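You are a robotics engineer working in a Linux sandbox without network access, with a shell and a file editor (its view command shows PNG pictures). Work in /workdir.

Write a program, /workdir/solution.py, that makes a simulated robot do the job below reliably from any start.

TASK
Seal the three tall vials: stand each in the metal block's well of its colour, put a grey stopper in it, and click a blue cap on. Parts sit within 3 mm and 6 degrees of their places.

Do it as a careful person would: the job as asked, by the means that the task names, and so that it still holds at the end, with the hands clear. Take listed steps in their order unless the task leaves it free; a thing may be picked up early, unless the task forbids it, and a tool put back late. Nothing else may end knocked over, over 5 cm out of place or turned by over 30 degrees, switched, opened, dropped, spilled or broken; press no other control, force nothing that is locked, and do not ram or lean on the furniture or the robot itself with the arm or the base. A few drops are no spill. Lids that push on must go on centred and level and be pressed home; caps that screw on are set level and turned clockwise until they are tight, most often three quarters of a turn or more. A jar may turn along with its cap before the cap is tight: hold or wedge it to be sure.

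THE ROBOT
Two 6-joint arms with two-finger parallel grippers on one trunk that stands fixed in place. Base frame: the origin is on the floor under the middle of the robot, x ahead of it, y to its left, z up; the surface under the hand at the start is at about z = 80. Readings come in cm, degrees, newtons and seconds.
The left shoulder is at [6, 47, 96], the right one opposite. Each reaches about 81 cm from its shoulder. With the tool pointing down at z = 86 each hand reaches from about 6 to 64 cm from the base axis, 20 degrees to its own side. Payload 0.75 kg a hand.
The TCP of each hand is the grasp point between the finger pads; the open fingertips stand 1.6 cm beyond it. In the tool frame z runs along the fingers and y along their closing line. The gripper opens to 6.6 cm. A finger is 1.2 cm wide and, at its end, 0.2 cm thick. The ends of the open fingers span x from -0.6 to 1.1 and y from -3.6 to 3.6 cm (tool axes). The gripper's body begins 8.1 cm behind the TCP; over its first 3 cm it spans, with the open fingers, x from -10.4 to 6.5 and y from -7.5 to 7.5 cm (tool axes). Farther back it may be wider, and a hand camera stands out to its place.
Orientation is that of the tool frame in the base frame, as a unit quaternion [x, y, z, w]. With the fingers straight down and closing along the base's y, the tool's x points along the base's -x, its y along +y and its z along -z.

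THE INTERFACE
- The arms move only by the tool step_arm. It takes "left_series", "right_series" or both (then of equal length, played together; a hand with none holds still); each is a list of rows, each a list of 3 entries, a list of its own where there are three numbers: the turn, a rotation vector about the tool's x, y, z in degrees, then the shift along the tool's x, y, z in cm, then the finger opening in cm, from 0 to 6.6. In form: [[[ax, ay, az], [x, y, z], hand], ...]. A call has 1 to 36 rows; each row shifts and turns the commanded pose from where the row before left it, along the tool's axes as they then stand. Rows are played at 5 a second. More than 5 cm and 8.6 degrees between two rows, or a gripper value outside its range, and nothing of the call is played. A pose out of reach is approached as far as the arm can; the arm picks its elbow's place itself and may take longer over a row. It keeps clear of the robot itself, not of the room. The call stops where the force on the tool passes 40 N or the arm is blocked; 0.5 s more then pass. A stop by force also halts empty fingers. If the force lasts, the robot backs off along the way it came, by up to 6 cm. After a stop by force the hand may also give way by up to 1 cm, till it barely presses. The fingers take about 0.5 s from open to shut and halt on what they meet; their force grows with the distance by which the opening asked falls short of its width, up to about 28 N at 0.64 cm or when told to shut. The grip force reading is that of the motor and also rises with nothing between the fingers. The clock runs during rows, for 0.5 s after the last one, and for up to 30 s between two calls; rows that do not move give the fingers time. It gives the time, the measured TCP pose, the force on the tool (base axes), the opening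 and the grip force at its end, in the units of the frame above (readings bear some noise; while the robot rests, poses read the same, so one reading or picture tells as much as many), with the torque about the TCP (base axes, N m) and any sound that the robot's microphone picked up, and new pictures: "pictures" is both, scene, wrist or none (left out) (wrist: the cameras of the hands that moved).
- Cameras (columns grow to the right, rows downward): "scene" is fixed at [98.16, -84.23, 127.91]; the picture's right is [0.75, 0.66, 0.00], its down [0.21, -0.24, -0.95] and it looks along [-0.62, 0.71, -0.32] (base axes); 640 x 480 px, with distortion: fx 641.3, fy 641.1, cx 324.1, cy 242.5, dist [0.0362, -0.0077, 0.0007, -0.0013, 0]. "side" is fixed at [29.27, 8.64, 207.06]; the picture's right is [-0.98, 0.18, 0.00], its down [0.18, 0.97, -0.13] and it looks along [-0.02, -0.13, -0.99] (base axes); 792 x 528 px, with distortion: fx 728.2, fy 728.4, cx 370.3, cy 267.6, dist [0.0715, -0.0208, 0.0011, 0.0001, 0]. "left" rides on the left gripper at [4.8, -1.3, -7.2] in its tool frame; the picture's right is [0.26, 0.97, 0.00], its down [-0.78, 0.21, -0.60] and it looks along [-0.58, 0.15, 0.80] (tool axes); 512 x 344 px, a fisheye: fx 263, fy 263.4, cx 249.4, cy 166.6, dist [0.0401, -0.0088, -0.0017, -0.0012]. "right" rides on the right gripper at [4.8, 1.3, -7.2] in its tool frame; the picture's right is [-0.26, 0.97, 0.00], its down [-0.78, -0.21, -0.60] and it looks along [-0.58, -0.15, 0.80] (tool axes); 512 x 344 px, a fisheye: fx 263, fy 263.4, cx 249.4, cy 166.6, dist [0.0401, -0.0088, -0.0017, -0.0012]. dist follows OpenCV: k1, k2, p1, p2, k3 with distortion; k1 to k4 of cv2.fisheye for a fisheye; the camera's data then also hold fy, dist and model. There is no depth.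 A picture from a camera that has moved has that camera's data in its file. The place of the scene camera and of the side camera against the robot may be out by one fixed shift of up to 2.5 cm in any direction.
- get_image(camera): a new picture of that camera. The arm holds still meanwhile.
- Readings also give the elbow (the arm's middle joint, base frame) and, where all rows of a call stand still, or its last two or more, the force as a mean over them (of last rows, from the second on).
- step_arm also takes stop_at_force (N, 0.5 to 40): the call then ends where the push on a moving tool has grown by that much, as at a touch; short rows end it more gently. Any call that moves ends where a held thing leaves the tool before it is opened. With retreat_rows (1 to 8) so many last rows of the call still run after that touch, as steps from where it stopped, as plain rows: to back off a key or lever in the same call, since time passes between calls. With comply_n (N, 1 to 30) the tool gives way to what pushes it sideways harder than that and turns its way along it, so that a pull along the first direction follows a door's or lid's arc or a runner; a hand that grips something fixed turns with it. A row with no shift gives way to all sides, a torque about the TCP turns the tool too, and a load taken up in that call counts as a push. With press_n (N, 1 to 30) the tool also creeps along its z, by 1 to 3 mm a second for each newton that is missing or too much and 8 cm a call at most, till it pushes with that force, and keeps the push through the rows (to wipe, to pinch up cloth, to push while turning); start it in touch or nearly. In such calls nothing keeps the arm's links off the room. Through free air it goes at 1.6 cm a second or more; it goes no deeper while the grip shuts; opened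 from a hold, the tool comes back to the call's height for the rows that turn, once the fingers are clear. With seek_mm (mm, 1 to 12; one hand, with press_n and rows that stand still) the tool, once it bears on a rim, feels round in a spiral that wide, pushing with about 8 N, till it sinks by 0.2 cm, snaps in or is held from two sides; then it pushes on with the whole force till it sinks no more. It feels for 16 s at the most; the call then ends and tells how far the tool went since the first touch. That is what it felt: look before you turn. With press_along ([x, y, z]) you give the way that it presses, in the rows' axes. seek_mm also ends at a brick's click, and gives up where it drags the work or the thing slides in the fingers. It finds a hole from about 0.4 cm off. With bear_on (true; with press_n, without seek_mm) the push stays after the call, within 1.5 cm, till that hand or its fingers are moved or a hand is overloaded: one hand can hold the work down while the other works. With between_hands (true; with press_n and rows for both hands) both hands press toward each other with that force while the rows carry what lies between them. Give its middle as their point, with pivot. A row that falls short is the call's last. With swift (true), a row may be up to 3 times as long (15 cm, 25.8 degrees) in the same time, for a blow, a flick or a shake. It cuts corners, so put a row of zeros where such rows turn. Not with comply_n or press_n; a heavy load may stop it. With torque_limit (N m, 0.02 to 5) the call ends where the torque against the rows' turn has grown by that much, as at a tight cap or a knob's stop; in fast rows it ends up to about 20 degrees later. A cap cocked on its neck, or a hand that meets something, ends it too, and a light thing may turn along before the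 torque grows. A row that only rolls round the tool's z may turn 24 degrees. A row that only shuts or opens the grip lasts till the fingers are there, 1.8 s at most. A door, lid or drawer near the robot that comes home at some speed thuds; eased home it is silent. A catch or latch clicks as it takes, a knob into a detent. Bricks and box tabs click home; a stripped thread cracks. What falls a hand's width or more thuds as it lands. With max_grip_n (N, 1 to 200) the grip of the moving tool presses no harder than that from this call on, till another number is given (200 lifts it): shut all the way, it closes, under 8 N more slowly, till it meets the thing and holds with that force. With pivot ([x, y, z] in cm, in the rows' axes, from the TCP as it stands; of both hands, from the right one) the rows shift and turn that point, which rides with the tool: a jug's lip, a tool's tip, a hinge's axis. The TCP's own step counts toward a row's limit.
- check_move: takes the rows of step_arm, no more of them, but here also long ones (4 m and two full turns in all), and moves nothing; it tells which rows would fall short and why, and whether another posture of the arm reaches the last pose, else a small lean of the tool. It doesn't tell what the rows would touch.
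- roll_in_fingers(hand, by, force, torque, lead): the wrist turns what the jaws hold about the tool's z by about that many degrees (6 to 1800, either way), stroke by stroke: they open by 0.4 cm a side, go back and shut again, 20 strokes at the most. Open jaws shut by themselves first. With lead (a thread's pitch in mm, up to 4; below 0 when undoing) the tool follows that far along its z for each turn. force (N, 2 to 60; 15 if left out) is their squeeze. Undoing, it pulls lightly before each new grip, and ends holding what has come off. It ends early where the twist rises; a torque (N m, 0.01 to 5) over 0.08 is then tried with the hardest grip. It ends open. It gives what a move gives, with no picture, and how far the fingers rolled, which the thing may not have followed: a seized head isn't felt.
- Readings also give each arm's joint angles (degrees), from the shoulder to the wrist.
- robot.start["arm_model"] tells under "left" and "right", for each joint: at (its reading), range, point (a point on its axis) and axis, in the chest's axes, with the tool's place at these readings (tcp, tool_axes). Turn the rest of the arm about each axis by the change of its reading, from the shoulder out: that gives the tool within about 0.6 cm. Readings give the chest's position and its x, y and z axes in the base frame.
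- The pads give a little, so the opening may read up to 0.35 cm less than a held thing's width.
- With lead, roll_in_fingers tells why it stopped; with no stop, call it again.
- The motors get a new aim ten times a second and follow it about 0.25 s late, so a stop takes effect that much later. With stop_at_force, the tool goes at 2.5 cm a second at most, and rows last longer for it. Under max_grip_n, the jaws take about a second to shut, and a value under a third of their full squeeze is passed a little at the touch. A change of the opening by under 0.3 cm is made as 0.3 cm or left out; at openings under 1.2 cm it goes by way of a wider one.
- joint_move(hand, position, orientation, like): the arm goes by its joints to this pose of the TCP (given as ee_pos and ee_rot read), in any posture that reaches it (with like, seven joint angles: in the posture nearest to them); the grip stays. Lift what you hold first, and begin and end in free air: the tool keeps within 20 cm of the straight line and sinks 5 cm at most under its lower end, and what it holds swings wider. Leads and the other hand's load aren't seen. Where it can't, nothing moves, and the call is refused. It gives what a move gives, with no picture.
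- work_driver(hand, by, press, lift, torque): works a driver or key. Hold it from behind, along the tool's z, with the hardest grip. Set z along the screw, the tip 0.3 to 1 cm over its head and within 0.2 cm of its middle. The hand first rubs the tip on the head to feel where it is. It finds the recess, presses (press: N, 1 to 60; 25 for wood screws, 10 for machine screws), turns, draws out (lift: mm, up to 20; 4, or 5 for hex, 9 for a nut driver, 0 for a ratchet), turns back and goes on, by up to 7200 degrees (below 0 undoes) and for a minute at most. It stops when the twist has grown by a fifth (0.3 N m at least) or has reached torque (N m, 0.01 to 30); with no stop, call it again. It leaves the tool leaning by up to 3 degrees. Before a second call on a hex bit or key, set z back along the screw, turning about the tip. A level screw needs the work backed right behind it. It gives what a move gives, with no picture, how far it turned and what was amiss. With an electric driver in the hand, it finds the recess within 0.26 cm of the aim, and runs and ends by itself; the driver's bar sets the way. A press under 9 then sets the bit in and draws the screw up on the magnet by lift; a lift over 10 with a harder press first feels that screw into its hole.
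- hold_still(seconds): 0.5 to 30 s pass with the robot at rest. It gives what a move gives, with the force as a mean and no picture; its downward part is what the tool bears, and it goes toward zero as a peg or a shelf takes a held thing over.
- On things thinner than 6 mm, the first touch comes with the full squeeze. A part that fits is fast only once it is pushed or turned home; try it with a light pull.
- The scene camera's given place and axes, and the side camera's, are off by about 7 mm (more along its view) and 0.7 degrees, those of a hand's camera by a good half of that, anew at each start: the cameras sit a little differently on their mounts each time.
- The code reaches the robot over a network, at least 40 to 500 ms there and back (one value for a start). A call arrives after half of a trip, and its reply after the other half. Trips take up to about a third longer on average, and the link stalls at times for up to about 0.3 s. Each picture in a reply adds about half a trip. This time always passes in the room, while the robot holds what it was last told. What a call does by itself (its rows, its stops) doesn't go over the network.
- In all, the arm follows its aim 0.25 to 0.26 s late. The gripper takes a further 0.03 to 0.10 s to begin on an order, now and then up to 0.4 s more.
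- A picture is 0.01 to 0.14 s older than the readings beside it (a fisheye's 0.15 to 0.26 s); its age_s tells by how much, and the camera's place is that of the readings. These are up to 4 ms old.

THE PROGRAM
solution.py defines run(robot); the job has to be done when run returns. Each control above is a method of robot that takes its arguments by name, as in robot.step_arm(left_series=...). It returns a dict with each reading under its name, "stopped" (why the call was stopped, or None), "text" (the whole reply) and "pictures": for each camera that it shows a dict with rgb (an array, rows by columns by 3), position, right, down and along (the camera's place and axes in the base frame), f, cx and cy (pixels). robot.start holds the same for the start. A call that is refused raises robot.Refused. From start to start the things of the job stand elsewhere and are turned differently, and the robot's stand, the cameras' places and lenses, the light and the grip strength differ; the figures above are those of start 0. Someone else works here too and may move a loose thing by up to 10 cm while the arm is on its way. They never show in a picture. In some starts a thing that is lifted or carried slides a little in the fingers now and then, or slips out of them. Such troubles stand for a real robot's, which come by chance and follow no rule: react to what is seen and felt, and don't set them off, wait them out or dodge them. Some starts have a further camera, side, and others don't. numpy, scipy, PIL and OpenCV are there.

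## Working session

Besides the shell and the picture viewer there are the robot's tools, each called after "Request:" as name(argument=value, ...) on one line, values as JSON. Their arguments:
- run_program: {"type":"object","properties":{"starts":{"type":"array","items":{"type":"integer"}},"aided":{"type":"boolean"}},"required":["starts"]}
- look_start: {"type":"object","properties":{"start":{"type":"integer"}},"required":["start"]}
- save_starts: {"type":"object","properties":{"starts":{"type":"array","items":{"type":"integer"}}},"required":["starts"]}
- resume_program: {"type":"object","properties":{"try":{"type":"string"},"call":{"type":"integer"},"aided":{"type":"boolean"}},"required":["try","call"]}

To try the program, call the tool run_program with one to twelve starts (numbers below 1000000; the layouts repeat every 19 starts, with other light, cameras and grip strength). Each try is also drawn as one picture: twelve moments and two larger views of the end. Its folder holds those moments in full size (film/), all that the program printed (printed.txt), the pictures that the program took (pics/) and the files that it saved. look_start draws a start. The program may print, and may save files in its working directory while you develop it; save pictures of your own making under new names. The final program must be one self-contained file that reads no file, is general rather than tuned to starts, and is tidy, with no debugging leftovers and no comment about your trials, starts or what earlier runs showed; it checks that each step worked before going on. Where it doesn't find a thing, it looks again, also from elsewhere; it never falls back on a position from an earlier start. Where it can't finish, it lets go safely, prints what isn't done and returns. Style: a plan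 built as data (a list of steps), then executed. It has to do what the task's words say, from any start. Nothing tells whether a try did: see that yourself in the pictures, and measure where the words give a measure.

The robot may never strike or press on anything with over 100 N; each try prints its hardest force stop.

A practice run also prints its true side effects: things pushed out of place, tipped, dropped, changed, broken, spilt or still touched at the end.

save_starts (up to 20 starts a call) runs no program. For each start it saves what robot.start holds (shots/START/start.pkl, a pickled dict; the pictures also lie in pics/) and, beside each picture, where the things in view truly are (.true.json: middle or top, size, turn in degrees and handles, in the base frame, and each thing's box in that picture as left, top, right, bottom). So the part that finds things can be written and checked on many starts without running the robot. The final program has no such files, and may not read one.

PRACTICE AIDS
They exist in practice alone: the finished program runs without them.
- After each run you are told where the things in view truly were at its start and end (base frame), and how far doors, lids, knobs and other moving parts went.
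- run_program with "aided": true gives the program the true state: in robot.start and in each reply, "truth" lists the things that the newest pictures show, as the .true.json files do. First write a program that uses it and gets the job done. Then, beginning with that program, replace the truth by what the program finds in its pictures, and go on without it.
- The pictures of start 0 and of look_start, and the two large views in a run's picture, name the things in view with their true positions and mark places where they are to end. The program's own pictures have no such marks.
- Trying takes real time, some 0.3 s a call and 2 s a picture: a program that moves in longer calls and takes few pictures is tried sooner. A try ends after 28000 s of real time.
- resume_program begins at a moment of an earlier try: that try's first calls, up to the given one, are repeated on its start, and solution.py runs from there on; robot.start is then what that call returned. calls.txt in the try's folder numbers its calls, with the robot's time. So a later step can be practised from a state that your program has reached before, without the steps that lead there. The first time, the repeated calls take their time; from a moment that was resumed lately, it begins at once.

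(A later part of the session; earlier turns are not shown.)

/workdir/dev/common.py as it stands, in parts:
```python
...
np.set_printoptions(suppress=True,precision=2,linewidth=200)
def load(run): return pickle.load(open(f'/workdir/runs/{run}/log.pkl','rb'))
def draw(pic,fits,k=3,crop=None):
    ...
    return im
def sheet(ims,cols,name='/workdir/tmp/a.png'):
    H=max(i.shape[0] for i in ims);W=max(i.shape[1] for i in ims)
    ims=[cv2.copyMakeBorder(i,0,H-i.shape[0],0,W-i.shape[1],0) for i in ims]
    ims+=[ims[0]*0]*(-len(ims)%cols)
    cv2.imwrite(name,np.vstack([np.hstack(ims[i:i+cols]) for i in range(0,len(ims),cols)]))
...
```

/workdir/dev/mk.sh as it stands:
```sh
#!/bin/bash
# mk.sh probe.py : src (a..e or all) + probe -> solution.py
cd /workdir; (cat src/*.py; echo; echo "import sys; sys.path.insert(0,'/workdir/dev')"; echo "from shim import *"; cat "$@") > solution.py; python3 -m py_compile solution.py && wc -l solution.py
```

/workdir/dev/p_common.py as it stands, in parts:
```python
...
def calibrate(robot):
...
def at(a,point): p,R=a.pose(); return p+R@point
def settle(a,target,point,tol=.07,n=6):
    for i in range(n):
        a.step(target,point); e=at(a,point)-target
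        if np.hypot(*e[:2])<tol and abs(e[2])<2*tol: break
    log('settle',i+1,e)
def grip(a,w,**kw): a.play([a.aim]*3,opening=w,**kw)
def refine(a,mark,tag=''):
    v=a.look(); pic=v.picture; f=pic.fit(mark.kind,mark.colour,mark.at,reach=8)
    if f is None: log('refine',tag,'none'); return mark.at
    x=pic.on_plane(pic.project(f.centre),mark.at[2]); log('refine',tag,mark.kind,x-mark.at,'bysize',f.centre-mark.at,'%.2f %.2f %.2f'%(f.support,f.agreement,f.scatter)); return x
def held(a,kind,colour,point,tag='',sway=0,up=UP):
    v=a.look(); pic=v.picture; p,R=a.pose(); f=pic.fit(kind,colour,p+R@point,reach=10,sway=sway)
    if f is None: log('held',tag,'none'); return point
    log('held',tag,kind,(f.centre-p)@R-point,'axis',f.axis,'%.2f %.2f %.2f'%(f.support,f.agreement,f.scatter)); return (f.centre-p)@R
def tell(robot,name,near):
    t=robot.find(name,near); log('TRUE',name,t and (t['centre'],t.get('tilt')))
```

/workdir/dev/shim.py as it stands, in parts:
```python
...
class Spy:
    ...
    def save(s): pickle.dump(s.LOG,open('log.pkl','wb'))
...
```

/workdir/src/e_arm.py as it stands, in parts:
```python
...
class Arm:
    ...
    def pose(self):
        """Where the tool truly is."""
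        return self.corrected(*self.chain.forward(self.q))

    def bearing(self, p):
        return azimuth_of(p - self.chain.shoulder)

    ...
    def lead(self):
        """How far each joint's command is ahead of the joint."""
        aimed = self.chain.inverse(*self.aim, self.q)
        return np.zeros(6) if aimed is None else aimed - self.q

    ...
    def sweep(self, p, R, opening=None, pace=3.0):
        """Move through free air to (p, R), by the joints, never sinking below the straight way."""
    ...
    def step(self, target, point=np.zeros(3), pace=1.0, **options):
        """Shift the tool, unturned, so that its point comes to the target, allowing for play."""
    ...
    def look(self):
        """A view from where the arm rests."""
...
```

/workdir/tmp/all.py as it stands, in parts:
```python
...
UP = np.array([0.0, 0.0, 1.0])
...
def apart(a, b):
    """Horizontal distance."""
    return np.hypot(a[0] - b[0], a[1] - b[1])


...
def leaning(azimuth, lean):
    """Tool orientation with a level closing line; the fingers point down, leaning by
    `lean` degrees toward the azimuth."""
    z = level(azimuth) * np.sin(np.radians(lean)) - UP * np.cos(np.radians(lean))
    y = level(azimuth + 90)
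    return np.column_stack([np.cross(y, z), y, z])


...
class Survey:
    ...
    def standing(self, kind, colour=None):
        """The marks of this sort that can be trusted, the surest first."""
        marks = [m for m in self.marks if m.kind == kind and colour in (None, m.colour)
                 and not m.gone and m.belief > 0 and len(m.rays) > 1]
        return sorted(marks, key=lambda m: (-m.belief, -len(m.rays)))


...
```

```bash
cd /workdir; sed -n '/rebuild/,$p' runs/011_start0/log.txt | cut -c1-200
```

```text
rebuild 0.3489284579999996
#59 step r 19  [40.63, -12.04, 97.11] F [-8.2, -5.0, -0.3] w 6.6 0.1 t 121.8  
#60 step r 3  [41.97, -7.11, 90.17] F [-7.0, -6.0, 0.7] w 6.6 0.0 t 123.0  
#61 step l 23  [26.32, 8.22, 97.12] F [-3.8, 7.2, -0.6] w 4.01 0.2 t 128.2  
#62 step l 2  [26.64, 7.61, 93.89] F [1.5, -1.1, 2.9] w 4.01 0.0 t 129.2  
#63 step l 2 P [26.63, 7.61, 93.82] F [1.8, -0.5, 4.1] w 4.01 0.1 t 130.2  
refine high vial [ 0.01 -0.01  0.  ] bysize [ 0.01 -0.    0.03] 0.82 0.82 0.23
#64 step l 5  [26.17, 7.18, 90.42] F [0.8, -0.5, 4.2] w 4.01 0.0 t 131.8  
#65 step l 3  [26.02, 7.48, 90.48] F [-2.9, 4.2, -3.3] w 4.01 0.0 t 133.0  
#66 step l 2  [26.31, 7.42, 90.66] F [-3.4, 6.2, -1.5] w 4.01 0.0 t 134.0  
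#67 step l 2  [26.44, 7.46, 90.65] F [2.3, -6.6, -0.4] w 4.01 0.1 t 134.9  
#68 step l 2  [26.41, 7.45, 90.61] F [3.5, -5.4, -0.1] w 4.01 0.1 t 135.9  
settle 5 [ 0.05 -0.04 -0.01]
#69 step l 2 P [26.39, 7.45, 90.6] F [4.5, -4.2, 0.4] w 4.01 0.1 t 136.9  
refine low vial [ 0.03 -0.03  0.  ] bysize [ 0.   -0.    0.07] 0.87 0.87 0.30
#70 step l 6  [26.33, 7.44, 86.89] F [1.0, -1.2, 3.8] w 4.01 0.0 t 138.7  
#71 step l 3  [26.31, 7.5, 85.9] F [0.3, -1.9, 3.7] w 4.01 0.0 t 139.9  
#72 step l 2  [26.26, 7.64, 85.91] F [-2.4, 7.9, -0.1] w 4.01 0.0 t 140.9  
#73 step l 2  [26.24, 7.4, 85.9] F [-3.1, 7.4, 0.7] w 4.01 0.0 t 141.9  
#74 step l 2  [26.34, 7.31, 86.19] F [-3.7, 4.7, -1.2] w 4.01 0.1 t 142.8  
#75 step l 2  [26.45, 7.36, 86.21] F [2.7, -6.3, -1.8] w 4.01 0.0 t 143.8  
#76 step l 2  [26.45, 7.35, 86.18] F [5.1, -6.3, -0.9] w 4.01 0.1 t 144.8  
settle 6 [ 0.11 -0.08  0.06]
#77 step l 2 P [26.44, 7.35, 86.18] F [4.6, -6.8, -1.1] w 4.01 0.0 t 145.8  
refine there vial [ 0.03 -0.03  0.  ] bysize [ 0.02 -0.03  0.01] 0.68 0.68 0.31
#78 step l 3  [26.41, 7.35, 86.18] F [3.2, -5.7, -0.2] w 2.11 28.5 t 147.2  
point [ 0.71 -0.03  1.39]
#79 step l 2 P [26.41, 7.36, 86.18] F [2.9, -5.7, 0.7] w 2.11 28.2 t 148.2  
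held gripped vial [ 0.09  0.02 -0.17] axis [ 0. -0.  1.] 0.63 0.86 0.46
TRUE resin ([26.3, 7.8, 83.8], 0)
#80 step l 5  [26.36, 7.46, 88.84] F [0.4, 0.1, -4.5] w 2.11 27.6 t 149.8  
#81 step l 2 P [26.37, 7.44, 88.88] F [-0.1, 0.5, -5.9] w 2.11 27.9 t 150.8  
held lifted vial [ 0.14 -0.01 -0.34] axis [ 0. -0.  1.] 0.44 0.61 0.38
TRUE resin ([26.2, 7.9, 86.4], 1)
#82 step l 4  [26.15, 7.83, 98.02] F [-0.9, -0.5, -5.5] w 2.11 27.6 t 152.2  
#83 step l 8  [42.61, 0.82, 99.15] F [-11.4, 14.8, -5.5] w 2.11 27.7 t 154.4  
#84 step l 3  [42.89, 0.44, 93.13] F [5.7, -6.2, 5.3] w 2.11 27.5 t 155.6  
#85 step l 2 P [42.95, 0.4, 93.04] F [6.1, -8.2, 5.4] w 2.11 27.8 t 156.6  
refine high ring [0.02 0.02 0.  ] bysize [-0.02  0.06  0.15] 0.61 0.79 0.13
#86 step l 4  [43.05, 0.11, 91.83] F [7.5, -9.2, 11.7] w 2.11 27.9 t 158.0  
#87 step l 2  [42.93, 0.19, 91.64] F [7.6, -10.1, 12.1] w 2.11 27.9 t 159.0  
#88 step l 2  [42.71, 0.34, 91.48] F [6.8, -9.8, 13.1] w 2.11 27.7 t 160.0  
#89 step l 2  [42.65, 0.33, 91.12] F [6.7, -10.6, 16.0] w 2.11 28.1 t 160.9  
#90 step l 2  [42.55, 0.32, 90.87] F [6.8, -11.0, 17.6] w 2.11 27.8 t 161.9  
#91 step l 2  [42.58, 0.29, 90.74] F [5.8, -11.2, 18.0] w 2.11 28.0 t 162.9  
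settle 6 [-0.02 -0.3   0.23]
#92 step l 2 P [42.56, 0.31, 90.7] F [5.7, -10.2, 17.7] w 2.11 27.9 t 163.9  
refine low ring [ 0.03 -0.    0.  ] bysize [-0.04  0.06  0.17] 0.79 0.79 0.08
#93 step l 2 P [42.52, 0.34, 90.65] F [3.6, -9.4, 16.9] w 2.11 27.1 t 164.9  
held over vial [-0.07  0.07  0.41] axis [0. 0. 1.] 0.66 0.88 0.33
#94 step l 3  [42.67, 0.14, 90.3] F [3.8, -7.4, 20.8] w 2.11 28.4 t 166.2  
#95 step l 2  [42.63, 0.11, 89.98] F [5.7, -13.6, 21.8] w 2.11 27.6 t 167.2  
#96 step l 2  [42.27, 0.49, 89.96] F [4.8, -14.6, 18.5] w 2.11 27.9 t 168.1  
#97 step l 2  [42.38, 0.42, 89.92] F [-8.3, 3.8, 20.2] w 2.11 28.4 t 169.1  
#98 step l 2  [42.55, 0.19, 89.74] F [5.2, -14.7, 23.2] w 2.11 28.2 t 170.1  
#99 step l 2  [42.33, 0.44, 89.71] F [4.5, -14.7, 19.0] w 2.11 28.1 t 171.1  
settle 6 [-0.24 -0.14  0.2 ]
#100 step r 2 P [40.19, -6.62, 87.39] F [-1.0, 5.5, -14.9] w 6.6 0.1 t 172.0  
TRUE resin ([42.3, 0.6, 87.2], 6)
#101 step l 3  [42.46, 0.26, 89.58] F [2.9, -12.5, 24.9] w 2.11 28.0 t 173.3  
down 87.70 [-0.09 -0.34  0.37] [-2.28  3.37  2.82 -0.55  0.99 -0.25]
#102 step l 2  [42.54, 0.16, 89.29] F [3.4, -15.5, 26.5] w 2.11 28.2 t 174.4  
down 87.40 [ 0.01 -0.45  0.38] [-2.52  3.55  3.11 -0.64  1.2  -0.22]
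#103 step l 2  [42.49, 0.17, 88.96] F [6.8, -19.8, 29.9] w 2.11 28.0 t 175.4  
down 87.10 [-0.03 -0.44  0.35] [-2.82  3.59  3.2  -0.56  1.42 -0.3 ]
#104 step l 2  [42.54, 0.15, 88.93] F [5.2, -19.4, 32.8] w 2.11 28.3 t 176.4  
down 86.80 [ 0.03 -0.46  0.62] [-3.08  3.89  3.7  -0.53  0.97 -0.25]
#105 step l 2 P [42.55, 0.15, 88.95] F [5.3, -18.9, 32.0] w 2.11 28.0 t 177.4  
#106 step r 2 P [39.88, -6.67, 86.83] F [1.4, 7.6, -17.3] w 6.6 0.1 t 178.4  
TRUE resin ([42.6, 0.3, 86.5], 8)
#107 step l 3  [42.42, 0.14, 88.69] F [5.2, -19.0, 29.5] w 3.6 0.1 t 179.8  
#108 step l 8  [43.37, 4.8, 87.94] F [-1.3, 2.6, -4.0] w 3.6 0.1 t 182.0  
#109 step l 2 P [43.37, 4.79, 87.99] F [-1.6, 1.9, -3.6] w 3.6 0.0 t 183.0  
#110 step r 2 P [41.91, -6.96, 89.08] F [1.0, 0.8, -3.6] w 6.6 0.1 t 184.0  
TRUE resin ([41.8, 4.7, 83.9], 89)
#111 step l 4  [42.63, 1.18, 98.95] F [-10.9, 13.6, -4.3] w 3.6 0.1 t 185.5  
#112 step l 5  [42.69, 13.11, 96.4] F [8.6, -9.3, 0.5] w 3.6 0.1 t 187.1  
#113 step l 4  [42.55, 13.03, 88.08] F [1.0, -1.0, 3.4] w 3.6 0.0 t 188.4  
#114 step l 2 P [42.55, 13.03, 88.04] F [1.3, -1.9, 3.3] w 3.6 0.0 t 189.4  
refine high stopper [-0.01  0.06  0.  ] bysize [-0.07  0.11  0.15] 1.00 1.00 0.11
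#115 step l 5  [42.39, 13.08, 84.27] F [1.7, -0.1, 3.5] w 3.6 0.0 t 191.0  
#116 step l 2  [42.24, 13.29, 84.08] F [-7.7, 5.8, 1.4] w 3.6 0.1 t 192.0  
#117 step l 2  [42.43, 13.12, 84.22] F [-6.7, 6.9, 0.8] w 3.6 0.1 t 193.0  
settle 3 [ 0.06 -0.02 -0.05]
#118 step l 2 P [42.44, 13.11, 84.23] F [-6.3, 6.5, 0.6] w 3.6 0.0 t 194.0  
refine low stopper [-0.03  0.03  0.  ] bysize [-0.06  0.05  0.05] 1.00 1.00 0.19
#119 step l 3  [42.56, 12.93, 83.38] F [1.5, -0.8, 3.1] w 3.6 0.0 t 195.2  
#120 step l 3  [42.25, 13.18, 82.1] F [2.3, -0.2, 3.5] w 3.6 0.0 t 196.4  
#121 step l 2  [42.15, 13.28, 82.01] F [-6.6, 6.8, 2.0] w 3.6 0.1 t 197.4  
#122 step l 2  [42.45, 13.02, 82.23] F [-6.0, 7.3, 1.3] w 3.6 0.1 t 198.3  
#123 step l 2  [42.37, 13.01, 82.37] F [-3.8, 5.6, -0.8] w 3.6 0.0 t 199.3  
#124 step l 2  [42.42, 12.96, 82.38] F [4.9, -5.6, -0.5] w 3.6 0.1 t 200.3  
#125 step l 2  [42.34, 13.17, 82.2] F [5.3, -6.7, -4.0] w 3.6 0.1 t 201.3  
settle 6 [-0.01  0.08 -0.07]
#126 step l 2 P [42.33, 13.18, 82.21] F [5.1, -5.3, -3.4] w 3.6 0.1 t 202.2  
refine there stopper [0.   0.03 0.  ] bysize [-0.06  0.07  0.07] 0.95 0.95 0.13
#127 step l 3  [42.34, 13.25, 82.2] F [8.3, -7.2, 0.5] w 1.73 27.7 t 203.7  
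point [ 0.21 -0.1   1.06]
#128 step l 2 P [42.33, 13.26, 82.2] F [7.8, -7.3, -1.2] w 1.73 27.7 t 204.7  
held gripped stopper [ 0.01  0.12 -0.1 ] axis [0. 0. 1.] 0.59 0.96 0.27
TRUE rubber ([42.4, 13.4, 80.8], 0)
#129 step l 5  [42.33, 13.34, 85.03] F [-1.5, 1.9, -5.0] w 1.73 28.2 t 206.3  
#130 step l 2 P [42.34, 13.33, 85.07] F [-0.7, -0.1, -4.9] w 1.73 28.1 t 207.3  
held lifted stopper [-0.02  0.12 -0.05] axis [0. 0. 1.] 0.62 1.00 0.28
TRUE rubber ([42.4, 13.4, 83.6], 1)
#131 step l 5  [42.18, 13.47, 97.9] F [-1.0, -0.6, -5.7] w 1.73 27.9 t 208.9  
#132 step l 5  [42.6, 1.12, 99.14] F [-10.5, 13.6, -4.7] w 1.73 28.0 t 210.5  
#133 step l 2  [42.73, 1.03, 93.83] F [7.4, -9.8, 2.4] w 1.73 28.3 t 211.5  
#134 step l 2 P [42.73, 1.02, 93.72] F [7.4, -8.6, 1.7] w 1.73 28.7 t 212.4  
refine high ring [0.04 0.03 0.  ] bysize [-0.01  0.08  0.18] 0.76 0.76 0.13
#135 step l 4  [42.75, 0.65, 92.52] F [9.3, -9.5, 6.9] w 1.73 27.5 t 213.9  
#136 step l 2  [42.61, 0.8, 92.51] F [10.1, -10.9, 3.6] w 1.73 27.9 t 214.9  
#137 step l 2  [42.57, 0.81, 92.45] F [9.1, -11.8, 7.0] w 1.73 27.5 t 215.9  
#138 step l 2  [42.57, 0.73, 92.33] F [7.2, -10.7, 7.7] w 1.73 28.3 t 216.8  
#139 step l 2  [42.59, 0.72, 92.26] F [7.3, -10.6, 8.7] w 1.73 28.4 t 217.8  
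#140 step l 2  [42.38, 0.89, 92.26] F [7.8, -11.2, 6.0] w 1.73 27.6 t 218.8  
settle 6 [-0.13 -0.01  0.22]
#141 step l 2 P [42.36, 0.91, 92.24] F [7.2, -10.6, 5.0] w 1.73 28.4 t 219.8  
refine low ring [0.   0.02 0.  ] bysize [-0.05  0.07  0.16] 0.74 0.74 0.12
#142 step l 2 P [42.34, 0.93, 92.23] F [7.2, -10.3, 5.8] w 1.73 28.0 t 220.8  
held over stopper [-0.03  0.12 -0.06] axis [-0.  0.  1.] 0.63 1.00 0.37
#143 step l 3  [42.58, 0.64, 91.83] F [5.1, -7.8, 12.1] w 1.73 28.2 t 222.1  
#144 step l 2  [42.5, 0.63, 91.51] F [6.5, -11.5, 13.5] w 1.73 27.9 t 223.0  
#145 step l 2  [42.49, 0.58, 91.35] F [5.3, -10.0, 13.8] w 1.73 27.5 t 224.0  
#146 step l 2  [42.3, 0.81, 91.31] F [5.8, -11.6, 11.2] w 1.73 28.0 t 225.0  
#147 step l 2  [42.36, 0.73, 91.25] F [5.0, -10.3, 14.6] w 1.73 28.2 t 226.0  
#148 step l 2  [42.34, 0.74, 91.2] F [6.2, -11.8, 15.3] w 1.73 28.1 t 226.9  
settle 6 [-0.1  -0.17  0.17]
#149 step r 2 P [41.0, -6.63, 88.59] F [-1.7, 2.7, -9.6] w 6.6 0.1 t 227.9  
TRUE rubber ([42.4, 0.7, 89.8], 5)
#150 step l 2  [42.33, 0.69, 91.07] F [5.5, -11.5, 15.6] w 1.73 27.7 t 229.0  
down 89.70 [-0.1  -0.23  0.34] [-1.09  1.83  2.24 -0.39  0.31 -0.17]
#151 step l 2  [42.35, 0.65, 90.77] F [5.6, -12.3, 18.3] w 1.73 28.4 t 229.9  
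down 89.40 [-0.07 -0.27  0.35] [-1.31  2.18  2.18 -0.32  0.65 -0.26]
#152 step l 2  [42.41, 0.53, 90.58] F [2.9, -9.7, 19.7] w 1.73 28.1 t 230.9  
down 89.10 [ 0.   -0.39  0.46] [-1.5   2.43  2.51 -0.44  0.62 -0.24]
#153 step l 2  [42.4, 0.51, 90.2] F [5.3, -15.4, 22.3] w 1.73 28.3 t 231.9  
down 88.80 [-0.   -0.42  0.38] [-1.73  2.53  2.71 -0.5   0.75 -0.22]
#154 step l 2  [42.32, 0.51, 89.94] F [5.4, -15.0, 22.6] w 1.73 28.3 t 232.9  
down 88.50 [-0.07 -0.42  0.42] [-2.03  2.9   2.54 -0.5   1.06 -0.2 ]
#155 step l 2  [42.36, 0.45, 89.59] F [5.6, -18.1, 24.1] w 1.73 28.0 t 233.8  
down 88.20 [-0.03 -0.48  0.38] [-2.26  3.    3.07 -0.73  0.89 -0.  ]
#156 step l 2  [42.27, 0.5, 89.4] F [5.5, -18.4, 24.5] w 1.73 28.1 t 234.8  
down 87.90 [-0.11 -0.43  0.49] [-2.6   3.08  3.18 -0.72  0.97 -0.02]
#157 step l 2  [42.31, 0.45, 89.05] F [5.6, -18.9, 28.0] w 1.73 28.0 t 235.8  
down 87.60 [-0.06 -0.49  0.44] [-2.91  3.53  3.   -0.76  1.47  0.01]
#158 step l 2  [42.31, 0.37, 88.74] F [5.7, -21.1, 29.3] w 1.73 28.0 t 236.8  
down 87.30 [-0.05 -0.57  0.44] [-3.28  3.58  3.53 -0.76  1.41 -0.04]
#159 step l 2  [42.29, 0.42, 88.48] F [6.8, -23.5, 30.5] w 1.73 28.3 t 237.7  
down 87.00 [-0.06 -0.52  0.48] [-3.6   3.68  3.64 -0.89  1.6   0.14]
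#160 step l 2  [42.21, 0.5, 88.23] F [-4.7, 5.5, -0.4] w 1.73 28.2 t 238.9 stopped in row 2 (left hand): the force on the tool passed its limit at 40 N (the readings are from after the stop) (hand on 
down 86.70 [-0.14 -0.44  0.53] [0. 0. 0. 0. 0. 0.]
#161 step l 2 P [42.22, 0.5, 88.25] F [-3.6, 4.8, -0.4] w 1.73 28.2 t 239.9  
#162 step r 2 P [39.52, -6.78, 86.21] F [-2.1, -1.5, -0.6] w 6.6 0.0 t 240.9  
TRUE rubber ([42.5, 0.4, 86.9], 10)
#163 step l 3  [42.32, 0.43, 88.27] F [0.5, 1.1, 0.0] w 3.64 0.1 t 242.3  
#164 step l 8  [42.45, 0.37, 92.78] F [-1.6, -0.1, -5.3] w 3.64 0.0 t 244.5  
#165 step l 2 P [42.46, 0.37, 92.83] F [0.6, -0.8, -5.2] w 3.64 0.1 t 245.5  
#166 step r 2 P [39.53, -6.78, 86.23] F [-0.9, -0.4, -0.1] w 6.6 0.1 t 246.5  
TRUE rubber ([42.0, 0.1, 82.6], 0)
#167 step l 2  [42.68, 0.93, 99.24] F [-10.1, 12.6, -4.3] w 3.64 0.1 t 247.6  
#168 step l 5  [32.84, 6.11, 96.55] F [5.1, -9.5, 1.6] w 4.22 0.0 t 249.1  
#169 step l 4  [32.83, 5.97, 87.65] F [1.3, -1.5, 2.9] w 4.22 0.0 t 250.5  
#170 step l 2 P [32.81, 5.97, 87.56] F [1.1, -1.8, 4.0] w 4.22 0.1 t 251.5  
refine high cap [-0.01  0.01  0.  ] bysize [ 0.01 -0.01 -0.06] 0.95 0.95 0.18
#171 step l 5  [32.63, 6.29, 83.77] F [0.9, -1.0, 2.5] w 4.22 0.1 t 253.1  
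#172 step l 2  [32.56, 6.48, 83.7] F [-4.0, 8.3, 0.2] w 4.22 0.2 t 254.1  
#173 step l 2  [32.5, 6.42, 83.72] F [-3.7, 7.0, 0.4] w 4.22 0.0 t 255.1  
#174 step l 2  [32.53, 6.33, 83.85] F [-5.8, 7.5, 1.2] w 4.22 0.0 t 256.0  
settle 4 [-0.04 -0.03  0.03]
#175 step l 2 P [32.55, 6.32, 83.85] F [-4.7, 5.9, 1.7] w 4.22 0.0 t 257.0  
refine low cap [-0.04  0.03  0.  ] bysize [-0.02  0.01 -0.03] 0.98 0.98 0.16
#176 step l 3  [32.61, 6.35, 82.87] F [1.0, -2.7, 4.2] w 4.22 0.1 t 258.3  
#177 step l 3  [32.65, 6.38, 81.86] F [1.8, -1.9, 3.5] w 4.22 0.1 t 259.4  
#178 step l 2  [32.48, 6.34, 81.8] F [0.9, -0.8, 3.4] w 4.22 0.0 t 260.4  
settle 2 [-0.04 -0.03 -0.02]
#179 step l 2 P [32.48, 6.34, 81.8] F [1.1, -0.3, 4.1] w 4.22 0.0 t 261.4  
refine there cap [0.   0.01 0.  ] bysize [0.   0.01 0.  ] 0.84 0.84 0.21
#180 step l 3  [32.41, 6.34, 81.78] F [0.0, 1.7, 2.9] w 2.41 27.9 t 262.8  
point [0.28 0.13 1.09]
#181 step l 2 P [32.41, 6.34, 81.78] F [0.3, 1.3, 2.9] w 2.41 28.1 t 263.8  
held gripped cap [ 0.02 -0.11 -0.08] axis [-0. -0.  1.] 0.59 0.91 0.16
TRUE snap ([32.5, 6.5, 80.8], 2)
#182 step l 6  [32.37, 6.4, 84.64] F [-0.7, 0.6, -5.7] w 2.41 28.0 t 265.7  
#183 step l 2 P [32.35, 6.36, 84.7] F [0.9, -0.8, -4.6] w 2.41 27.9 t 266.6  
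held lifted cap [ 0.   -0.1  -0.03] axis [ 0. -0.  1.] 0.63 1.00 0.22
TRUE snap ([32.3, 6.5, 83.7], 3)
#184 step l 5  [32.3, 6.45, 97.78] F [-0.1, -0.1, -5.1] w 2.41 27.8 t 268.3  
#185 step l 5  [42.18, 0.74, 99.26] F [-10.0, 13.6, -4.5] w 2.41 27.8 t 269.9  
#186 step l 2  [42.57, 0.63, 94.64] F [4.8, -4.9, 2.3] w 2.41 27.9 t 271.0  
#187 step l 2 P [42.54, 0.67, 94.53] F [4.0, -4.5, 3.4] w 2.41 27.9 t 272.0  
refine high ring [-0.    0.03  0.  ] bysize [-0.06  0.08  0.19] 0.64 0.81 0.29
#188 step l 4  [42.54, 0.75, 92.58] F [3.6, -2.7, 3.5] w 2.41 27.7 t 273.5  
#189 step l 2  [42.3, 0.69, 91.92] F [3.7, -4.0, 3.4] w 2.41 27.9 t 274.4  
#190 step l 2  [42.25, 0.72, 91.89] F [-4.2, 4.3, -0.1] w 2.41 28.5 t 275.4  
#191 step l 2  [42.32, 0.84, 91.83] F [-10.1, 11.7, -2.5] w 2.41 28.5 t 276.4  
#192 step l 2  [42.33, 0.74, 91.95] F [-6.7, 9.3, -2.4] w 2.41 27.9 t 277.4  
settle 5 [-0.01  0.04 -0.14]
#193 step l 2 P [42.31, 0.72, 91.97] F [-8.2, 11.9, -1.6] w 2.41 27.8 t 278.3  
refine low ring [0.03 0.02 0.  ] bysize [-0.04  0.07  0.18] 0.69 0.69 0.23
#194 step l 2 P [42.31, 0.7, 91.98] F [-8.4, 12.1, -1.8] w 2.41 27.7 t 279.4  
held over cap [ 0.01 -0.12 -0.04] axis [-0. -0.  1.] 0.63 1.00 0.12
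#195 step l 3  [42.4, 0.64, 91.22] F [1.3, -2.0, 2.9] w 2.41 28.3 t 280.6  
settle 1 [ 0.04 -0.05  0.13]
#196 step r 2 P [39.73, -6.95, 86.22] F [0.2, -0.5, -0.4] w 6.6 0.0 t 281.6  
TRUE snap ([42.4, 0.8, 90.2], 1)
#197 step l 2  [42.42, 0.66, 90.97] F [2.1, -1.9, 4.5] w 2.41 27.9 t 282.6  
down 89.70 [ 0.06 -0.03  0.18] [-0.19  0.67  0.51 -0.12 -0.01 -0.59]
#198 step l 2  [42.3, 0.68, 90.3] F [2.0, -2.4, 4.3] w 2.41 27.8 t 283.6  
down 89.40 [-0.06 -0.   -0.19] [ 0.33  0.63  0.39 -0.34  0.06  0.11]
#199 step l 2  [42.33, 0.69, 90.1] F [0.9, -1.9, 3.6] w 2.41 28.0 t 284.6  
down 89.10 [-0.03  0.01 -0.09] [-0.23  0.71  0.38 -0.13  0.09 -0.47]
#200 step l 2  [42.3, 0.8, 89.63] F [1.6, -2.6, 3.4] w 2.41 27.6 t 285.6  
down 88.80 [-0.06  0.12 -0.26] [-0.19  0.82  0.14 -0.19  0.1  -0.46]
#201 step l 2  [42.23, 0.91, 89.2] F [-8.2, 12.1, -1.2] w 2.41 28.0 t 286.5  
down 88.50 [-0.14  0.24 -0.39] [ 0.35  0.94 -1.05 -0.27  0.52  0.08]
#202 step l 2  [42.43, 0.75, 89.23] F [-9.8, 14.9, -1.4] w 2.41 28.2 t 287.5  
down 88.20 [ 0.06  0.08 -0.06] [ 0.43  0.85 -0.98 -0.23  0.38  0.1 ]
#203 step l 2  [42.61, 0.64, 89.24] F [3.9, -3.2, 3.5] w 2.41 27.9 t 288.5  
down 87.90 [ 0.26 -0.03  0.25] [ 0.57  0.64  0.07 -0.16  0.28  0.17]
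#204 step l 2  [42.46, 0.56, 88.88] F [2.5, 0.0, 4.2] w 2.41 27.6 t 289.5  
down 87.60 [ 0.11 -0.11  0.19] [ 0.54  0.62  0.4  -0.1   0.07  0.14]
#205 step l 2  [42.13, 0.57, 88.23] F [3.6, -4.3, 1.6] w 2.41 28.1 t 290.4  
down 87.30 [-0.22 -0.1  -0.16] [ 0.32  0.45  0.16 -0.06  0.22  0.16]
#206 step l 2  [42.09, 0.59, 87.93] F [-7.0, 7.9, 0.9] w 2.41 27.8 t 291.5  
down 87.00 [-0.27 -0.08 -0.16] [-0.22  0.98 -0.85 -0.03  0.48 -0.3 ]
#207 step l 2  [42.34, 0.7, 87.66] F [-9.1, 11.6, -0.2] w 2.41 28.3 t 292.5  
down 86.70 [-0.02  0.04 -0.13] [-0.2   0.89 -0.93  0.02  0.49 -0.3 ]
#208 step l 2  [42.39, 0.64, 87.54] F [-6.7, 8.2, 1.3] w 2.41 28.0 t 293.5  
down 86.40 [ 0.03 -0.02  0.05] [ 0.27  1.   -0.89 -0.12  0.35  0.23]
#209 step l 2  [42.33, 0.54, 87.11] F [4.4, -4.8, 2.8] w 2.41 27.6 t 294.4  
down 86.10 [-0.02 -0.12 -0.08] [ 0.26  0.53 -0.13 -0.18  0.47  0.24]
#210 step l 2 P [42.32, 0.54, 87.08] F [3.5, -3.8, 1.8] w 2.41 27.6 t 295.4  
#211 step r 2 P [39.73, -6.94, 86.23] F [0.0, -0.1, 0.7] w 6.6 0.1 t 296.4  
TRUE snap ([42.3, 0.7, 86.1], 1)
#212 step l 3  [42.3, 0.54, 86.95] F [4.0, -4.3, 1.2] w 3.64 0.1 t 297.9  
#213 step l 8  [42.14, 1.12, 90.45] F [-10.5, 15.0, -15.2] w 3.64 0.0 t 300.1  
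#214 step l 2 P [42.16, 1.12, 90.48] F [-9.5, 14.8, -15.0] w 3.64 0.1 t 301.1  
#215 step r 2 P [40.23, -6.44, 87.91] F [-1.8, -3.1, 10.2] w 6.6 0.0 t 302.1  
TRUE snap ([43.2, -3.6, 83.5], 180)
#216 step l 3  [42.22, 1.92, 93.73] F [1.6, -3.2, 1.9] w 3.64 0.1 t 303.6 stopped in row 3 (left hand): the force on the tool passed its limit at 40 N (the readings are from after the stop) (hand on t
```

```bash
cd /workdir; cat > dev/show.py <<'E'
import sys,cv2,glob,numpy as np
# show.py run cols scale n1 n2 ... (n or n:x0,y0,x1,y1)
run=glob.glob('/workdir/runs/'+sys.argv[1]+'*')[0]; cols=int(sys.argv[2]); k=float(sys.argv[3]); ims=[]; box=None
for a in sys.argv[4:]:
    if ',' in a: box=list(map(int,a.split(','))); continue
    for f in sorted(glob.glob(f'{run}/pics/{int(a):03d}_*.png')):
        im=cv2.imread(f)
        if box: im=im[box[1]:box[3],box[0]:box[2]]
        im=cv2.resize(im,None,fx=k,fy=k,interpolation=cv2.INTER_CUBIC); cv2.putText(im,a,(3,14),0,.5,(0,0,255),1); ims.append(im)
H=max(i.shape[0] for i in ims);W=max(i.shape[1] for i in ims)
ims=[cv2.copyMakeBorder(i,0,H-i.shape[0],0,W-i.shape[1],0) for i in ims]; ims+=[ims[0]*0]*(-len(ims)%cols)
cv2.imwrite('/workdir/tmp/a.png',np.vstack([np.hstack(ims[i:i+cols]) for i in range(0,len(ims),cols)]))
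E
python3 dev/show.py 011 3 1.6 120,60,400,300 77 81 85 126 130 134 179 183 194
```

```text
(no output)
```

View /workdir/tmp/a.png

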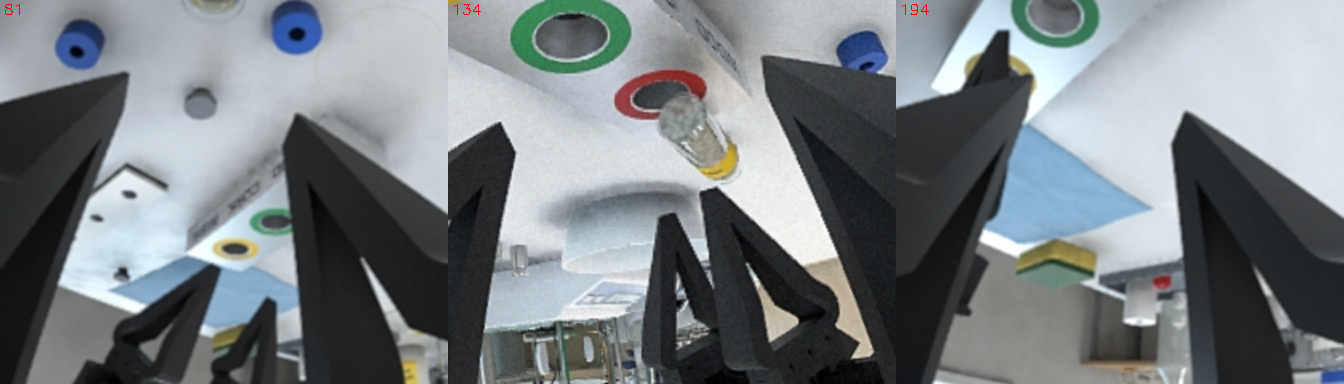

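```bash
cd /workdir; cat > dev/show.py <<'E'
import sys,cv2,glob,pickle,numpy as np
# show.py run cols scale [x0,y0,x1,y1] n1 n2 ...
run=glob.glob('/workdir/runs/'+sys.argv[1]+'*')[0]; cols=int(sys.argv[2]); k=float(sys.argv[3]); ims=[]; box=None
L=pickle.load(open(run+'/log.pkl','rb'))
for a in sys.argv[4:]:
    if ',' in a: box=list(map(int,a.split(','))); continue
    for p in L[int(a)][2]['pictures'].values():
        im=np.ascontiguousarray(p['rgb'][:,:,::-1])
        if box: im=im[box[1]:box[3],box[0]:box[2]]
        im=cv2.resize(im,None,fx=k,fy=k,interpolation=cv2.INTER_CUBIC); cv2.putText(im,a,(3,14),0,.5,(0,0,255),1); ims.append(im)
H=max(i.shape[0] for i in ims);W=max(i.shape[1] for i in ims)
ims=[cv2.copyMakeBorder(i,0,H-i.shape[0],0,W-i.shape[1],0) for i in ims]; ims+=[ims[0]*0]*(-len(ims)%cols)
cv2.imwrite('/workdir/tmp/a.png',np.vstack([np.hstack(ims[i:i+cols]) for i in range(0,len(ims),cols)]))
E
python3 dev/show.py 011 3 2 140,30,360,240 77 81 85 126 130 134 179 183 194; head -20 runs/011_start0/calls.txt
```

```text
1 3.8 s step_arm
2 6.6 s step_arm
3 8.4 s step_arm
4 9.3 s step_arm
5 10.4 s step_arm
6 12.1 s step_arm
7 13.1 s step_arm
8 14.9 s step_arm
9 15.9 s step_arm
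10 18.5 s step_arm
11 19.5 s step_arm
12 22.3 s step_arm
13 23.3 s step_arm
14 26.8 s step_arm
15 27.7 s step_arm
16 30.1 s step_arm
17 31.1 s step_arm
18 34.5 s step_arm
19 35.5 s step_arm
20 38.9 s step_arm
```

View /workdir/tmp/a.png

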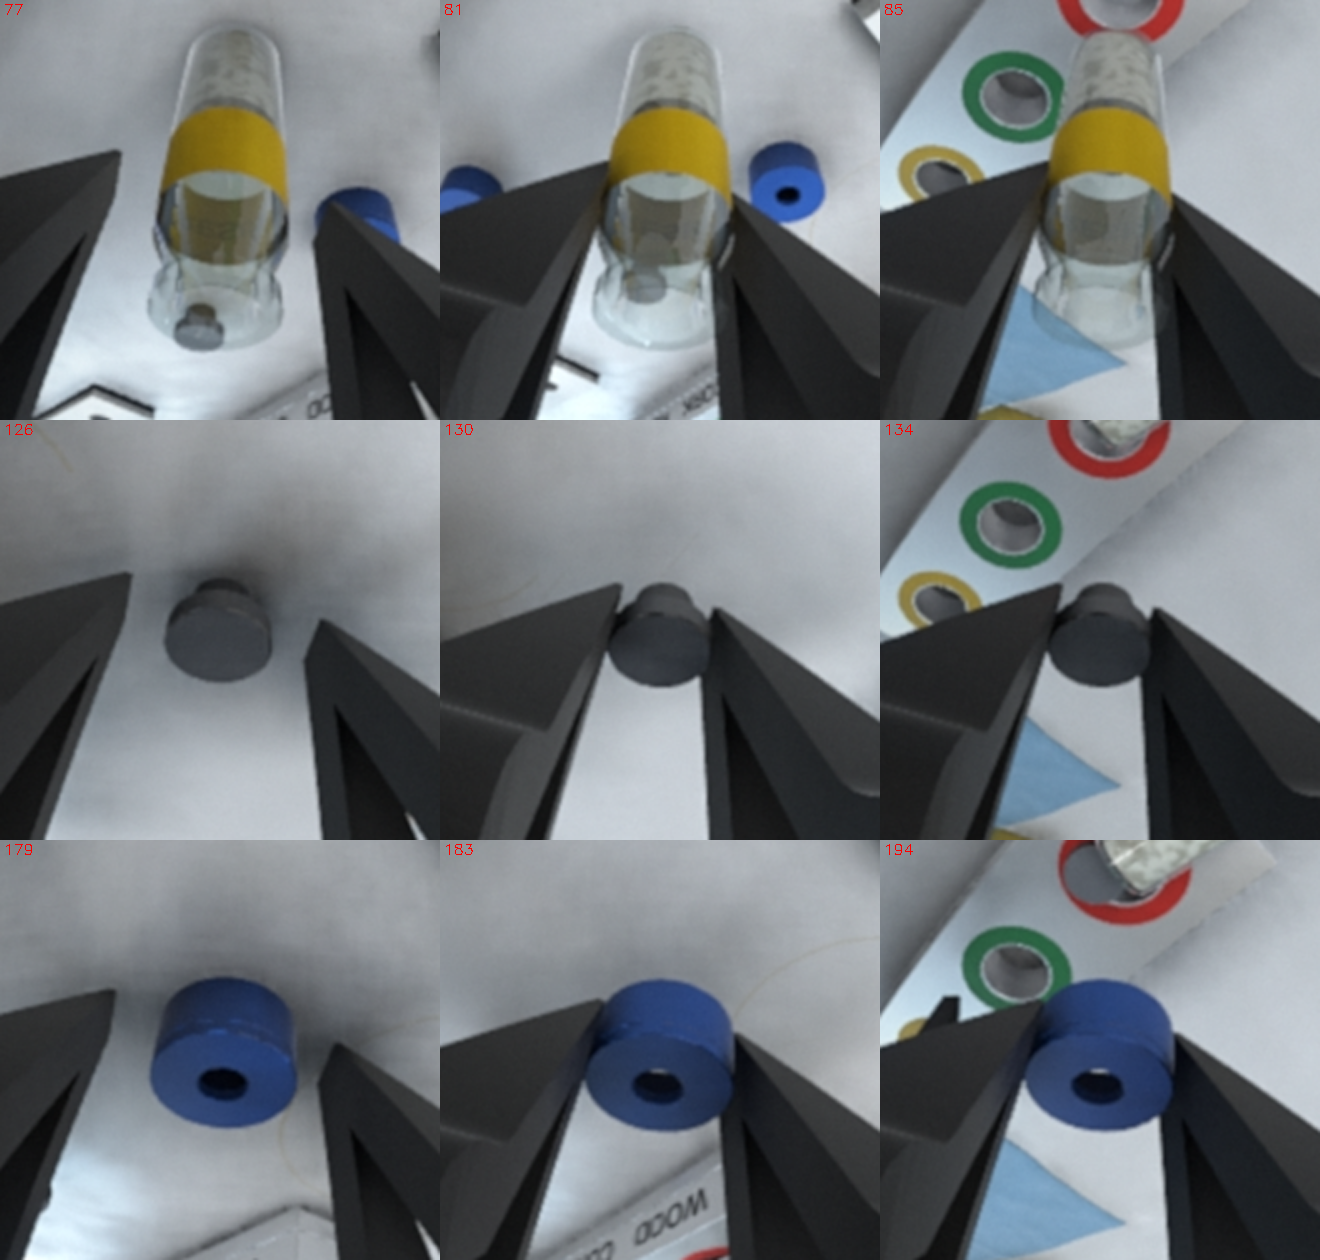

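```bash
cd /workdir; cat > dev/p3.py <<'E'
def run(robot):
    robot=Spy(robot)
    try:
        S,A=calibrate(robot); a=A['right']; a.play_band=np.radians([.25,.65,.4,.18,.2,.22])
        ring=S.standing('ring','red')[0]
        lean=15
        def fetch(mark,point,w,name):
            R=leaning(a.bearing(mark.at),lean); P=mark.at-R@point
            a.sweep(np.r_[P[:2],97],R,opening=w); a.sweep(P+UP*(7 if mark.kind=='vial' else 5),R); x=refine(a,mark,'high')
            a.step(x+UP*(4.5 if mark.kind=='vial' else 2),point); x=refine(a,mark,'low')
            a.step(x+UP*1,point); settle(a,x,point); x=refine(a,mark,'there')
            grip(a,0); p,R=a.pose(); point=(x-p)@R; point[1]=0; log('point',point); held(a,mark.kind,mark.colour,point,'gripped'); tell(robot,name,x)
            a.step(x+UP*3,point); held(a,mark.kind,mark.colour,point,'lifted'); tell(robot,name,x)
            a.sweep(np.r_[P[:2],99],leaning(a.bearing(mark.at),lean)); return point
        def put(mark,point,z_free,z_end,name,force):
            R=leaning(a.bearing(ring.at),lean); T=np.r_[ring.at[:2],z_free]
            a.sweep(np.r_[(T-R@point)[:2],99],R); a.sweep(T-R@point+UP*3,R); x=refine(a,ring,'high'); T[:2]=x[:2]
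            a.step(T+UP*1,point); x=refine(a,ring,'low'); T[:2]=x[:2]; held(a,mark.kind,mark.colour,point,'over')
            settle(a,T,point); a.look(); tell(robot,name,T); f0=a.force[2]
            for z in np.arange(z_free-.3,z_end,-.3):
                T[2]=z; a.step(T,point); e=at(a,point)-T; log('down %.2f -> %.2f'%(z,z+e[2]),e,np.degrees(a.lead()))
                if a.force[2]>force: break
            a.look(); tell(robot,name,T); tell(robot,'wood',T); held(a,mark.kind,mark.colour,point,'end')
            a.step(at(a,point)+UP*0.05,point)
            grip(a,3.6); a.step(at(a,point)+UP*3,point); a.look(); tell(robot,name,T); tell(robot,'wood',T); tell(robot,'block',T)
            a.sweep(np.r_[T[:2],99],R)
        v=S.standing('vial','red')[0]
        up=lambda h:leaning(0,lean).T@UP*h
        pt=fetch(v,np.array([.3,0,.3])+up(-1.1),4.0,'wood'); put(v,pt,88.0,83.5,'wood',9)
        s=min(S.standing('stopper'),key=lambda m:apart(m.at,[32,-1])); pt=fetch(s,np.array([.36,0,1.2]),3.6,'rubber'); put(s,pt,90.0,84,'rubber',14)
        c=min(S.standing('cap'),key=lambda m:apart(m.at,[25,-2])); pt=fetch(c,np.array([.36,0,1.1]),4.2,'snap'); put(c,pt,90.3,84,'snap',30)
    finally: robot.save()
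E
dev/mk.sh dev/p_common.py dev/p3.py
```

```text
844 solution.py
```

Request:
run_program(starts=[0], aided=true)

```text
start 0: the program crashed; ended at 137 s after 71 calls; force stops 0; side effects: sv vial0 is still touched; picture: runs/012_start0/film.png
truly, at the start (base frame, cm): sealing block middle [43.5, -4.6, 81.4], turned -79.0 degrees; wood headspace vial middle [26.7, -12.8, 83.7], turned 30.0 degrees; rubber stopper middle [43.3, -27.0, 80.7], turned 95.0 degrees; cork headspace vial middle [23.8, 13.7, 83.7], turned 160.0 degrees; rubber stopper middle [32.6, -0.9, 80.7], turned 77.0 degrees; resin headspace vial middle [26.2, 7.8, 83.7], turned 40.0 degrees; rubber stopper middle [42.4, 13.3, 80.7], turned 31.0 degrees; snap cap middle [32.6, 6.5, 80.7], turned 54.0 degrees; snap cap middle [23.3, -24.5, 80.7], turned -64.0 degrees; snap cap middle [24.9, -2.3, 80.7], turned 113.0 degrees; vial holder middle [31.5, 20.0, 80.8], turned -90.0 degrees; stopper holder middle [35.0, -18.0, 80.4], turned -90.0 degrees; bowl of water middle [55.0, 25.0, 82.5], turned -90.0 degrees; top drawer middle [49.8, -3.0, 64.1], slid to 0.0 (shut 0.0, open 44.5); bench cloth middle [55.8, -25.2, 80.1], its own corners [[45.5, -15.2, 80.1], [45.6, -34.9, 80.1], [65.4, -34.9, 80.1], [65.3, -15.1, 80.1]], 100% lying open
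truly, at the end (base frame, cm): sealing block middle [43.5, -4.6, 81.4], turned -79.0 degrees; wood headspace vial middle [26.7, -13.3, 95.8], turned 29.0 degrees; rubber stopper middle [43.3, -27.0, 80.7], turned 95.0 degrees; cork headspace vial middle [23.8, 13.7, 83.7], turned 160.0 degrees; rubber stopper middle [32.6, -0.9, 80.7], turned 77.0 degrees; resin headspace vial middle [26.2, 7.8, 83.7], turned 40.0 degrees; rubber stopper middle [42.4, 13.3, 80.7], turned 31.0 degrees; snap cap middle [32.6, 6.5, 80.7], turned 54.0 degrees; snap cap middle [23.3, -24.5, 80.7], turned -64.0 degrees; snap cap middle [24.9, -2.3, 80.7], turned 113.0 degrees; stopper holder middle [35.0, -18.0, 80.4], turned -90.0 degrees; bench cloth middle [55.8, -25.2, 80.1], its own corners [[45.5, -15.2, 80.1], [45.6, -34.9, 80.1], [65.4, -34.9, 80.1], [65.3, -15.1, 80.1]], 100% lying open; vial holder middle [31.5, 20.0, 80.8], turned -90.0 degrees; top drawer middle [49.8, -3.0, 64.1], slid to 0.0 (shut 0.0, open 44.5)
truly, parts that move: top drawer slides from 0 (shut) to 445 (open) mm: 0 at the start, 0 to 0 on the way, 0 at the end; balance power key slides from 0 (shut) to 2 (open) mm: -0 at the start, -0 to -0 on the way, -0 at the end; tare key slides from 0 (shut) to 2 (open) mm: -0 at the start, -0 to -0 on the way, -0 at the end; second drawer slides from 0 (shut) to 445 (open) mm: 0 at the start, 0 to 0 on the way, 0 at the end
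Traceback (most recent call last):
  File "solution.py", line 841, in run
    pt=fetch(v,np.array([.3,0,.3])+up(-1.1),4.0,'wood'); put(v,pt,88.0,83.5,'wood',9)
                                                         ~~~^^^^^^^^^^^^^^^^^^^^^^^^^
  File "solution.py", line 829, in put
    a.sweep(np.r_[(T-R@point)[:2],99],R); a.sweep(T-R@point+UP*3,R); x=refine(a,ring,'high'); T[:2]=x[:2]
    ~~~~~~~^^^^^^^^^^^^^^^^^^^^^^^^^^^^^
  File "solution.py", line 713, in sweep
    raise Trouble("a place is out of reach")
<run_path>.Trouble: a place is out of reach
```

```bash
cd /workdir; sed -n '/rebuild/,$p' runs/012_start0/log.txt | awk '/^point/{print} /^(refine|held|TRUE|settle)/{print} /^down/{print prev, $0} {prev=$0}' | sed 's/step r//' | cut -c1-220
```

```text
refine high vial [0.06 0.07 0.  ] bysize [-0.06 -0.05  0.4 ] 0.81 0.81 0.31
refine low vial [0.07 0.08 0.  ] bysize [-0.06 -0.03  0.29] 0.80 0.80 0.40
settle 1 [ 0.   -0.01 -0.12]
refine there vial [0.04 0.12 0.  ] bysize [-0.05  0.03  0.14] 0.64 0.64 0.32
point [0.48 0.   1.24]
held gripped vial [ 0.21  0.07 -0.44] axis [0. 0. 1.] 0.59 0.90 0.43
TRUE wood ([26.8, -12.9, 83.7], 0)
held lifted vial [ 0.29  0.14 -0.72] axis [0. 0. 1.] 0.51 0.81 0.46
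TRUE wood ([26.9, -13.0, 86.6], 2)
```

```bash
cd /workdir; sed -i 's/lean=15/lean=25/' dev/p3.py; dev/mk.sh dev/p_common.py dev/p3.py; cat > dev/brief.sh <<'E'
#!/bin/bash
sed -n '/rebuild/,$p' /workdir/runs/$1*/log.txt | awk '/^point/{print} /^(refine|held|TRUE|settle)/{print} /^down/{print prev, $0} {prev=$0}' | sed 's/step [rl]//' | cut -c1-220
E
chmod +x dev/brief.sh
```

```text
844 solution.py
```

Request:
run_program(starts=[0], aided=true)

```text
start 0: the program ran to its end; ended at 280 s after 194 calls; force stops 1, the hardest at 40 N; side effects: none; picture: runs/013_start0/film.png
truly, at the start (base frame, cm): sealing block middle [43.5, -4.6, 81.4], turned -79.0 degrees; wood headspace vial middle [26.7, -12.8, 83.7], turned 30.0 degrees; rubber stopper middle [43.3, -27.0, 80.7], turned 95.0 degrees; cork headspace vial middle [23.8, 13.7, 83.7], turned 160.0 degrees; rubber stopper middle [32.6, -0.9, 80.7], turned 77.0 degrees; resin headspace vial middle [26.2, 7.8, 83.7], turned 40.0 degrees; rubber stopper middle [42.4, 13.3, 80.7], turned 31.0 degrees; snap cap middle [32.6, 6.5, 80.7], turned 54.0 degrees; snap cap middle [23.3, -24.5, 80.7], turned -64.0 degrees; snap cap middle [24.9, -2.3, 80.7], turned 113.0 degrees; vial holder middle [31.5, 20.0, 80.8], turned -90.0 degrees; stopper holder middle [35.0, -18.0, 80.4], turned -90.0 degrees; bowl of water middle [55.0, 25.0, 82.5], turned -90.0 degrees; top drawer middle [49.8, -3.0, 64.1], slid to 0.0 (shut 0.0, open 44.5); bench cloth middle [55.8, -25.2, 80.1], its own corners [[45.5, -15.2, 80.1], [45.6, -34.9, 80.1], [65.4, -34.9, 80.1], [65.3, -15.1, 80.1]], 100% lying open
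truly, at the end (base frame, cm): sealing block middle [43.5, -4.6, 81.4], turned -79.0 degrees; wood headspace vial middle [42.5, 0.9, 84.6], turned 24.0 degrees; rubber stopper middle [43.3, -27.0, 80.7], turned 95.0 degrees; cork headspace vial middle [23.8, 13.7, 83.7], turned 160.0 degrees; rubber stopper middle [42.5, 0.9, 88.2], turned 64.0 degrees; resin headspace vial middle [26.2, 7.8, 83.7], turned 40.0 degrees; rubber stopper middle [42.4, 13.3, 80.7], turned 31.0 degrees; snap cap middle [32.6, 6.5, 80.7], turned 54.0 degrees; snap cap middle [23.3, -24.5, 80.7], turned -64.0 degrees; snap cap middle [42.5, 0.9, 88.5], turned 99.0 degrees; stopper holder middle [35.0, -18.0, 80.4], turned -90.0 degrees; vial holder middle [31.5, 20.0, 80.8], turned -90.0 degrees; bowl of water middle [55.0, 25.0, 82.5], turned -90.0 degrees; bench cloth middle [55.8, -25.2, 80.1], its own corners [[45.5, -15.2, 80.1], [45.6, -34.9, 80.1], [65.4, -34.9, 80.1], [65.3, -15.1, 80.1]], 100% lying open; top drawer middle [49.8, -3.0, 64.1], slid to 0.0 (shut 0.0, open 44.5); marker pen middle [73.5, 15.0, 80.9], turned -78.0 degrees
truly, parts that move: top drawer slides from 0 (shut) to 445 (open) mm: 0 at the start, 0 to 0 on the way, 0 at the end; balance power key slides from 0 (shut) to 2 (open) mm: -0 at the start, -0 to -0 on the way, -0 at the end; tare key slides from 0 (shut) to 2 (open) mm: -0 at the start, -0 to -0 on the way, -0 at the end; second drawer slides from 0 (shut) to 445 (open) mm: 0 at the start, 0 to 0 on the way, 0 at the end
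```

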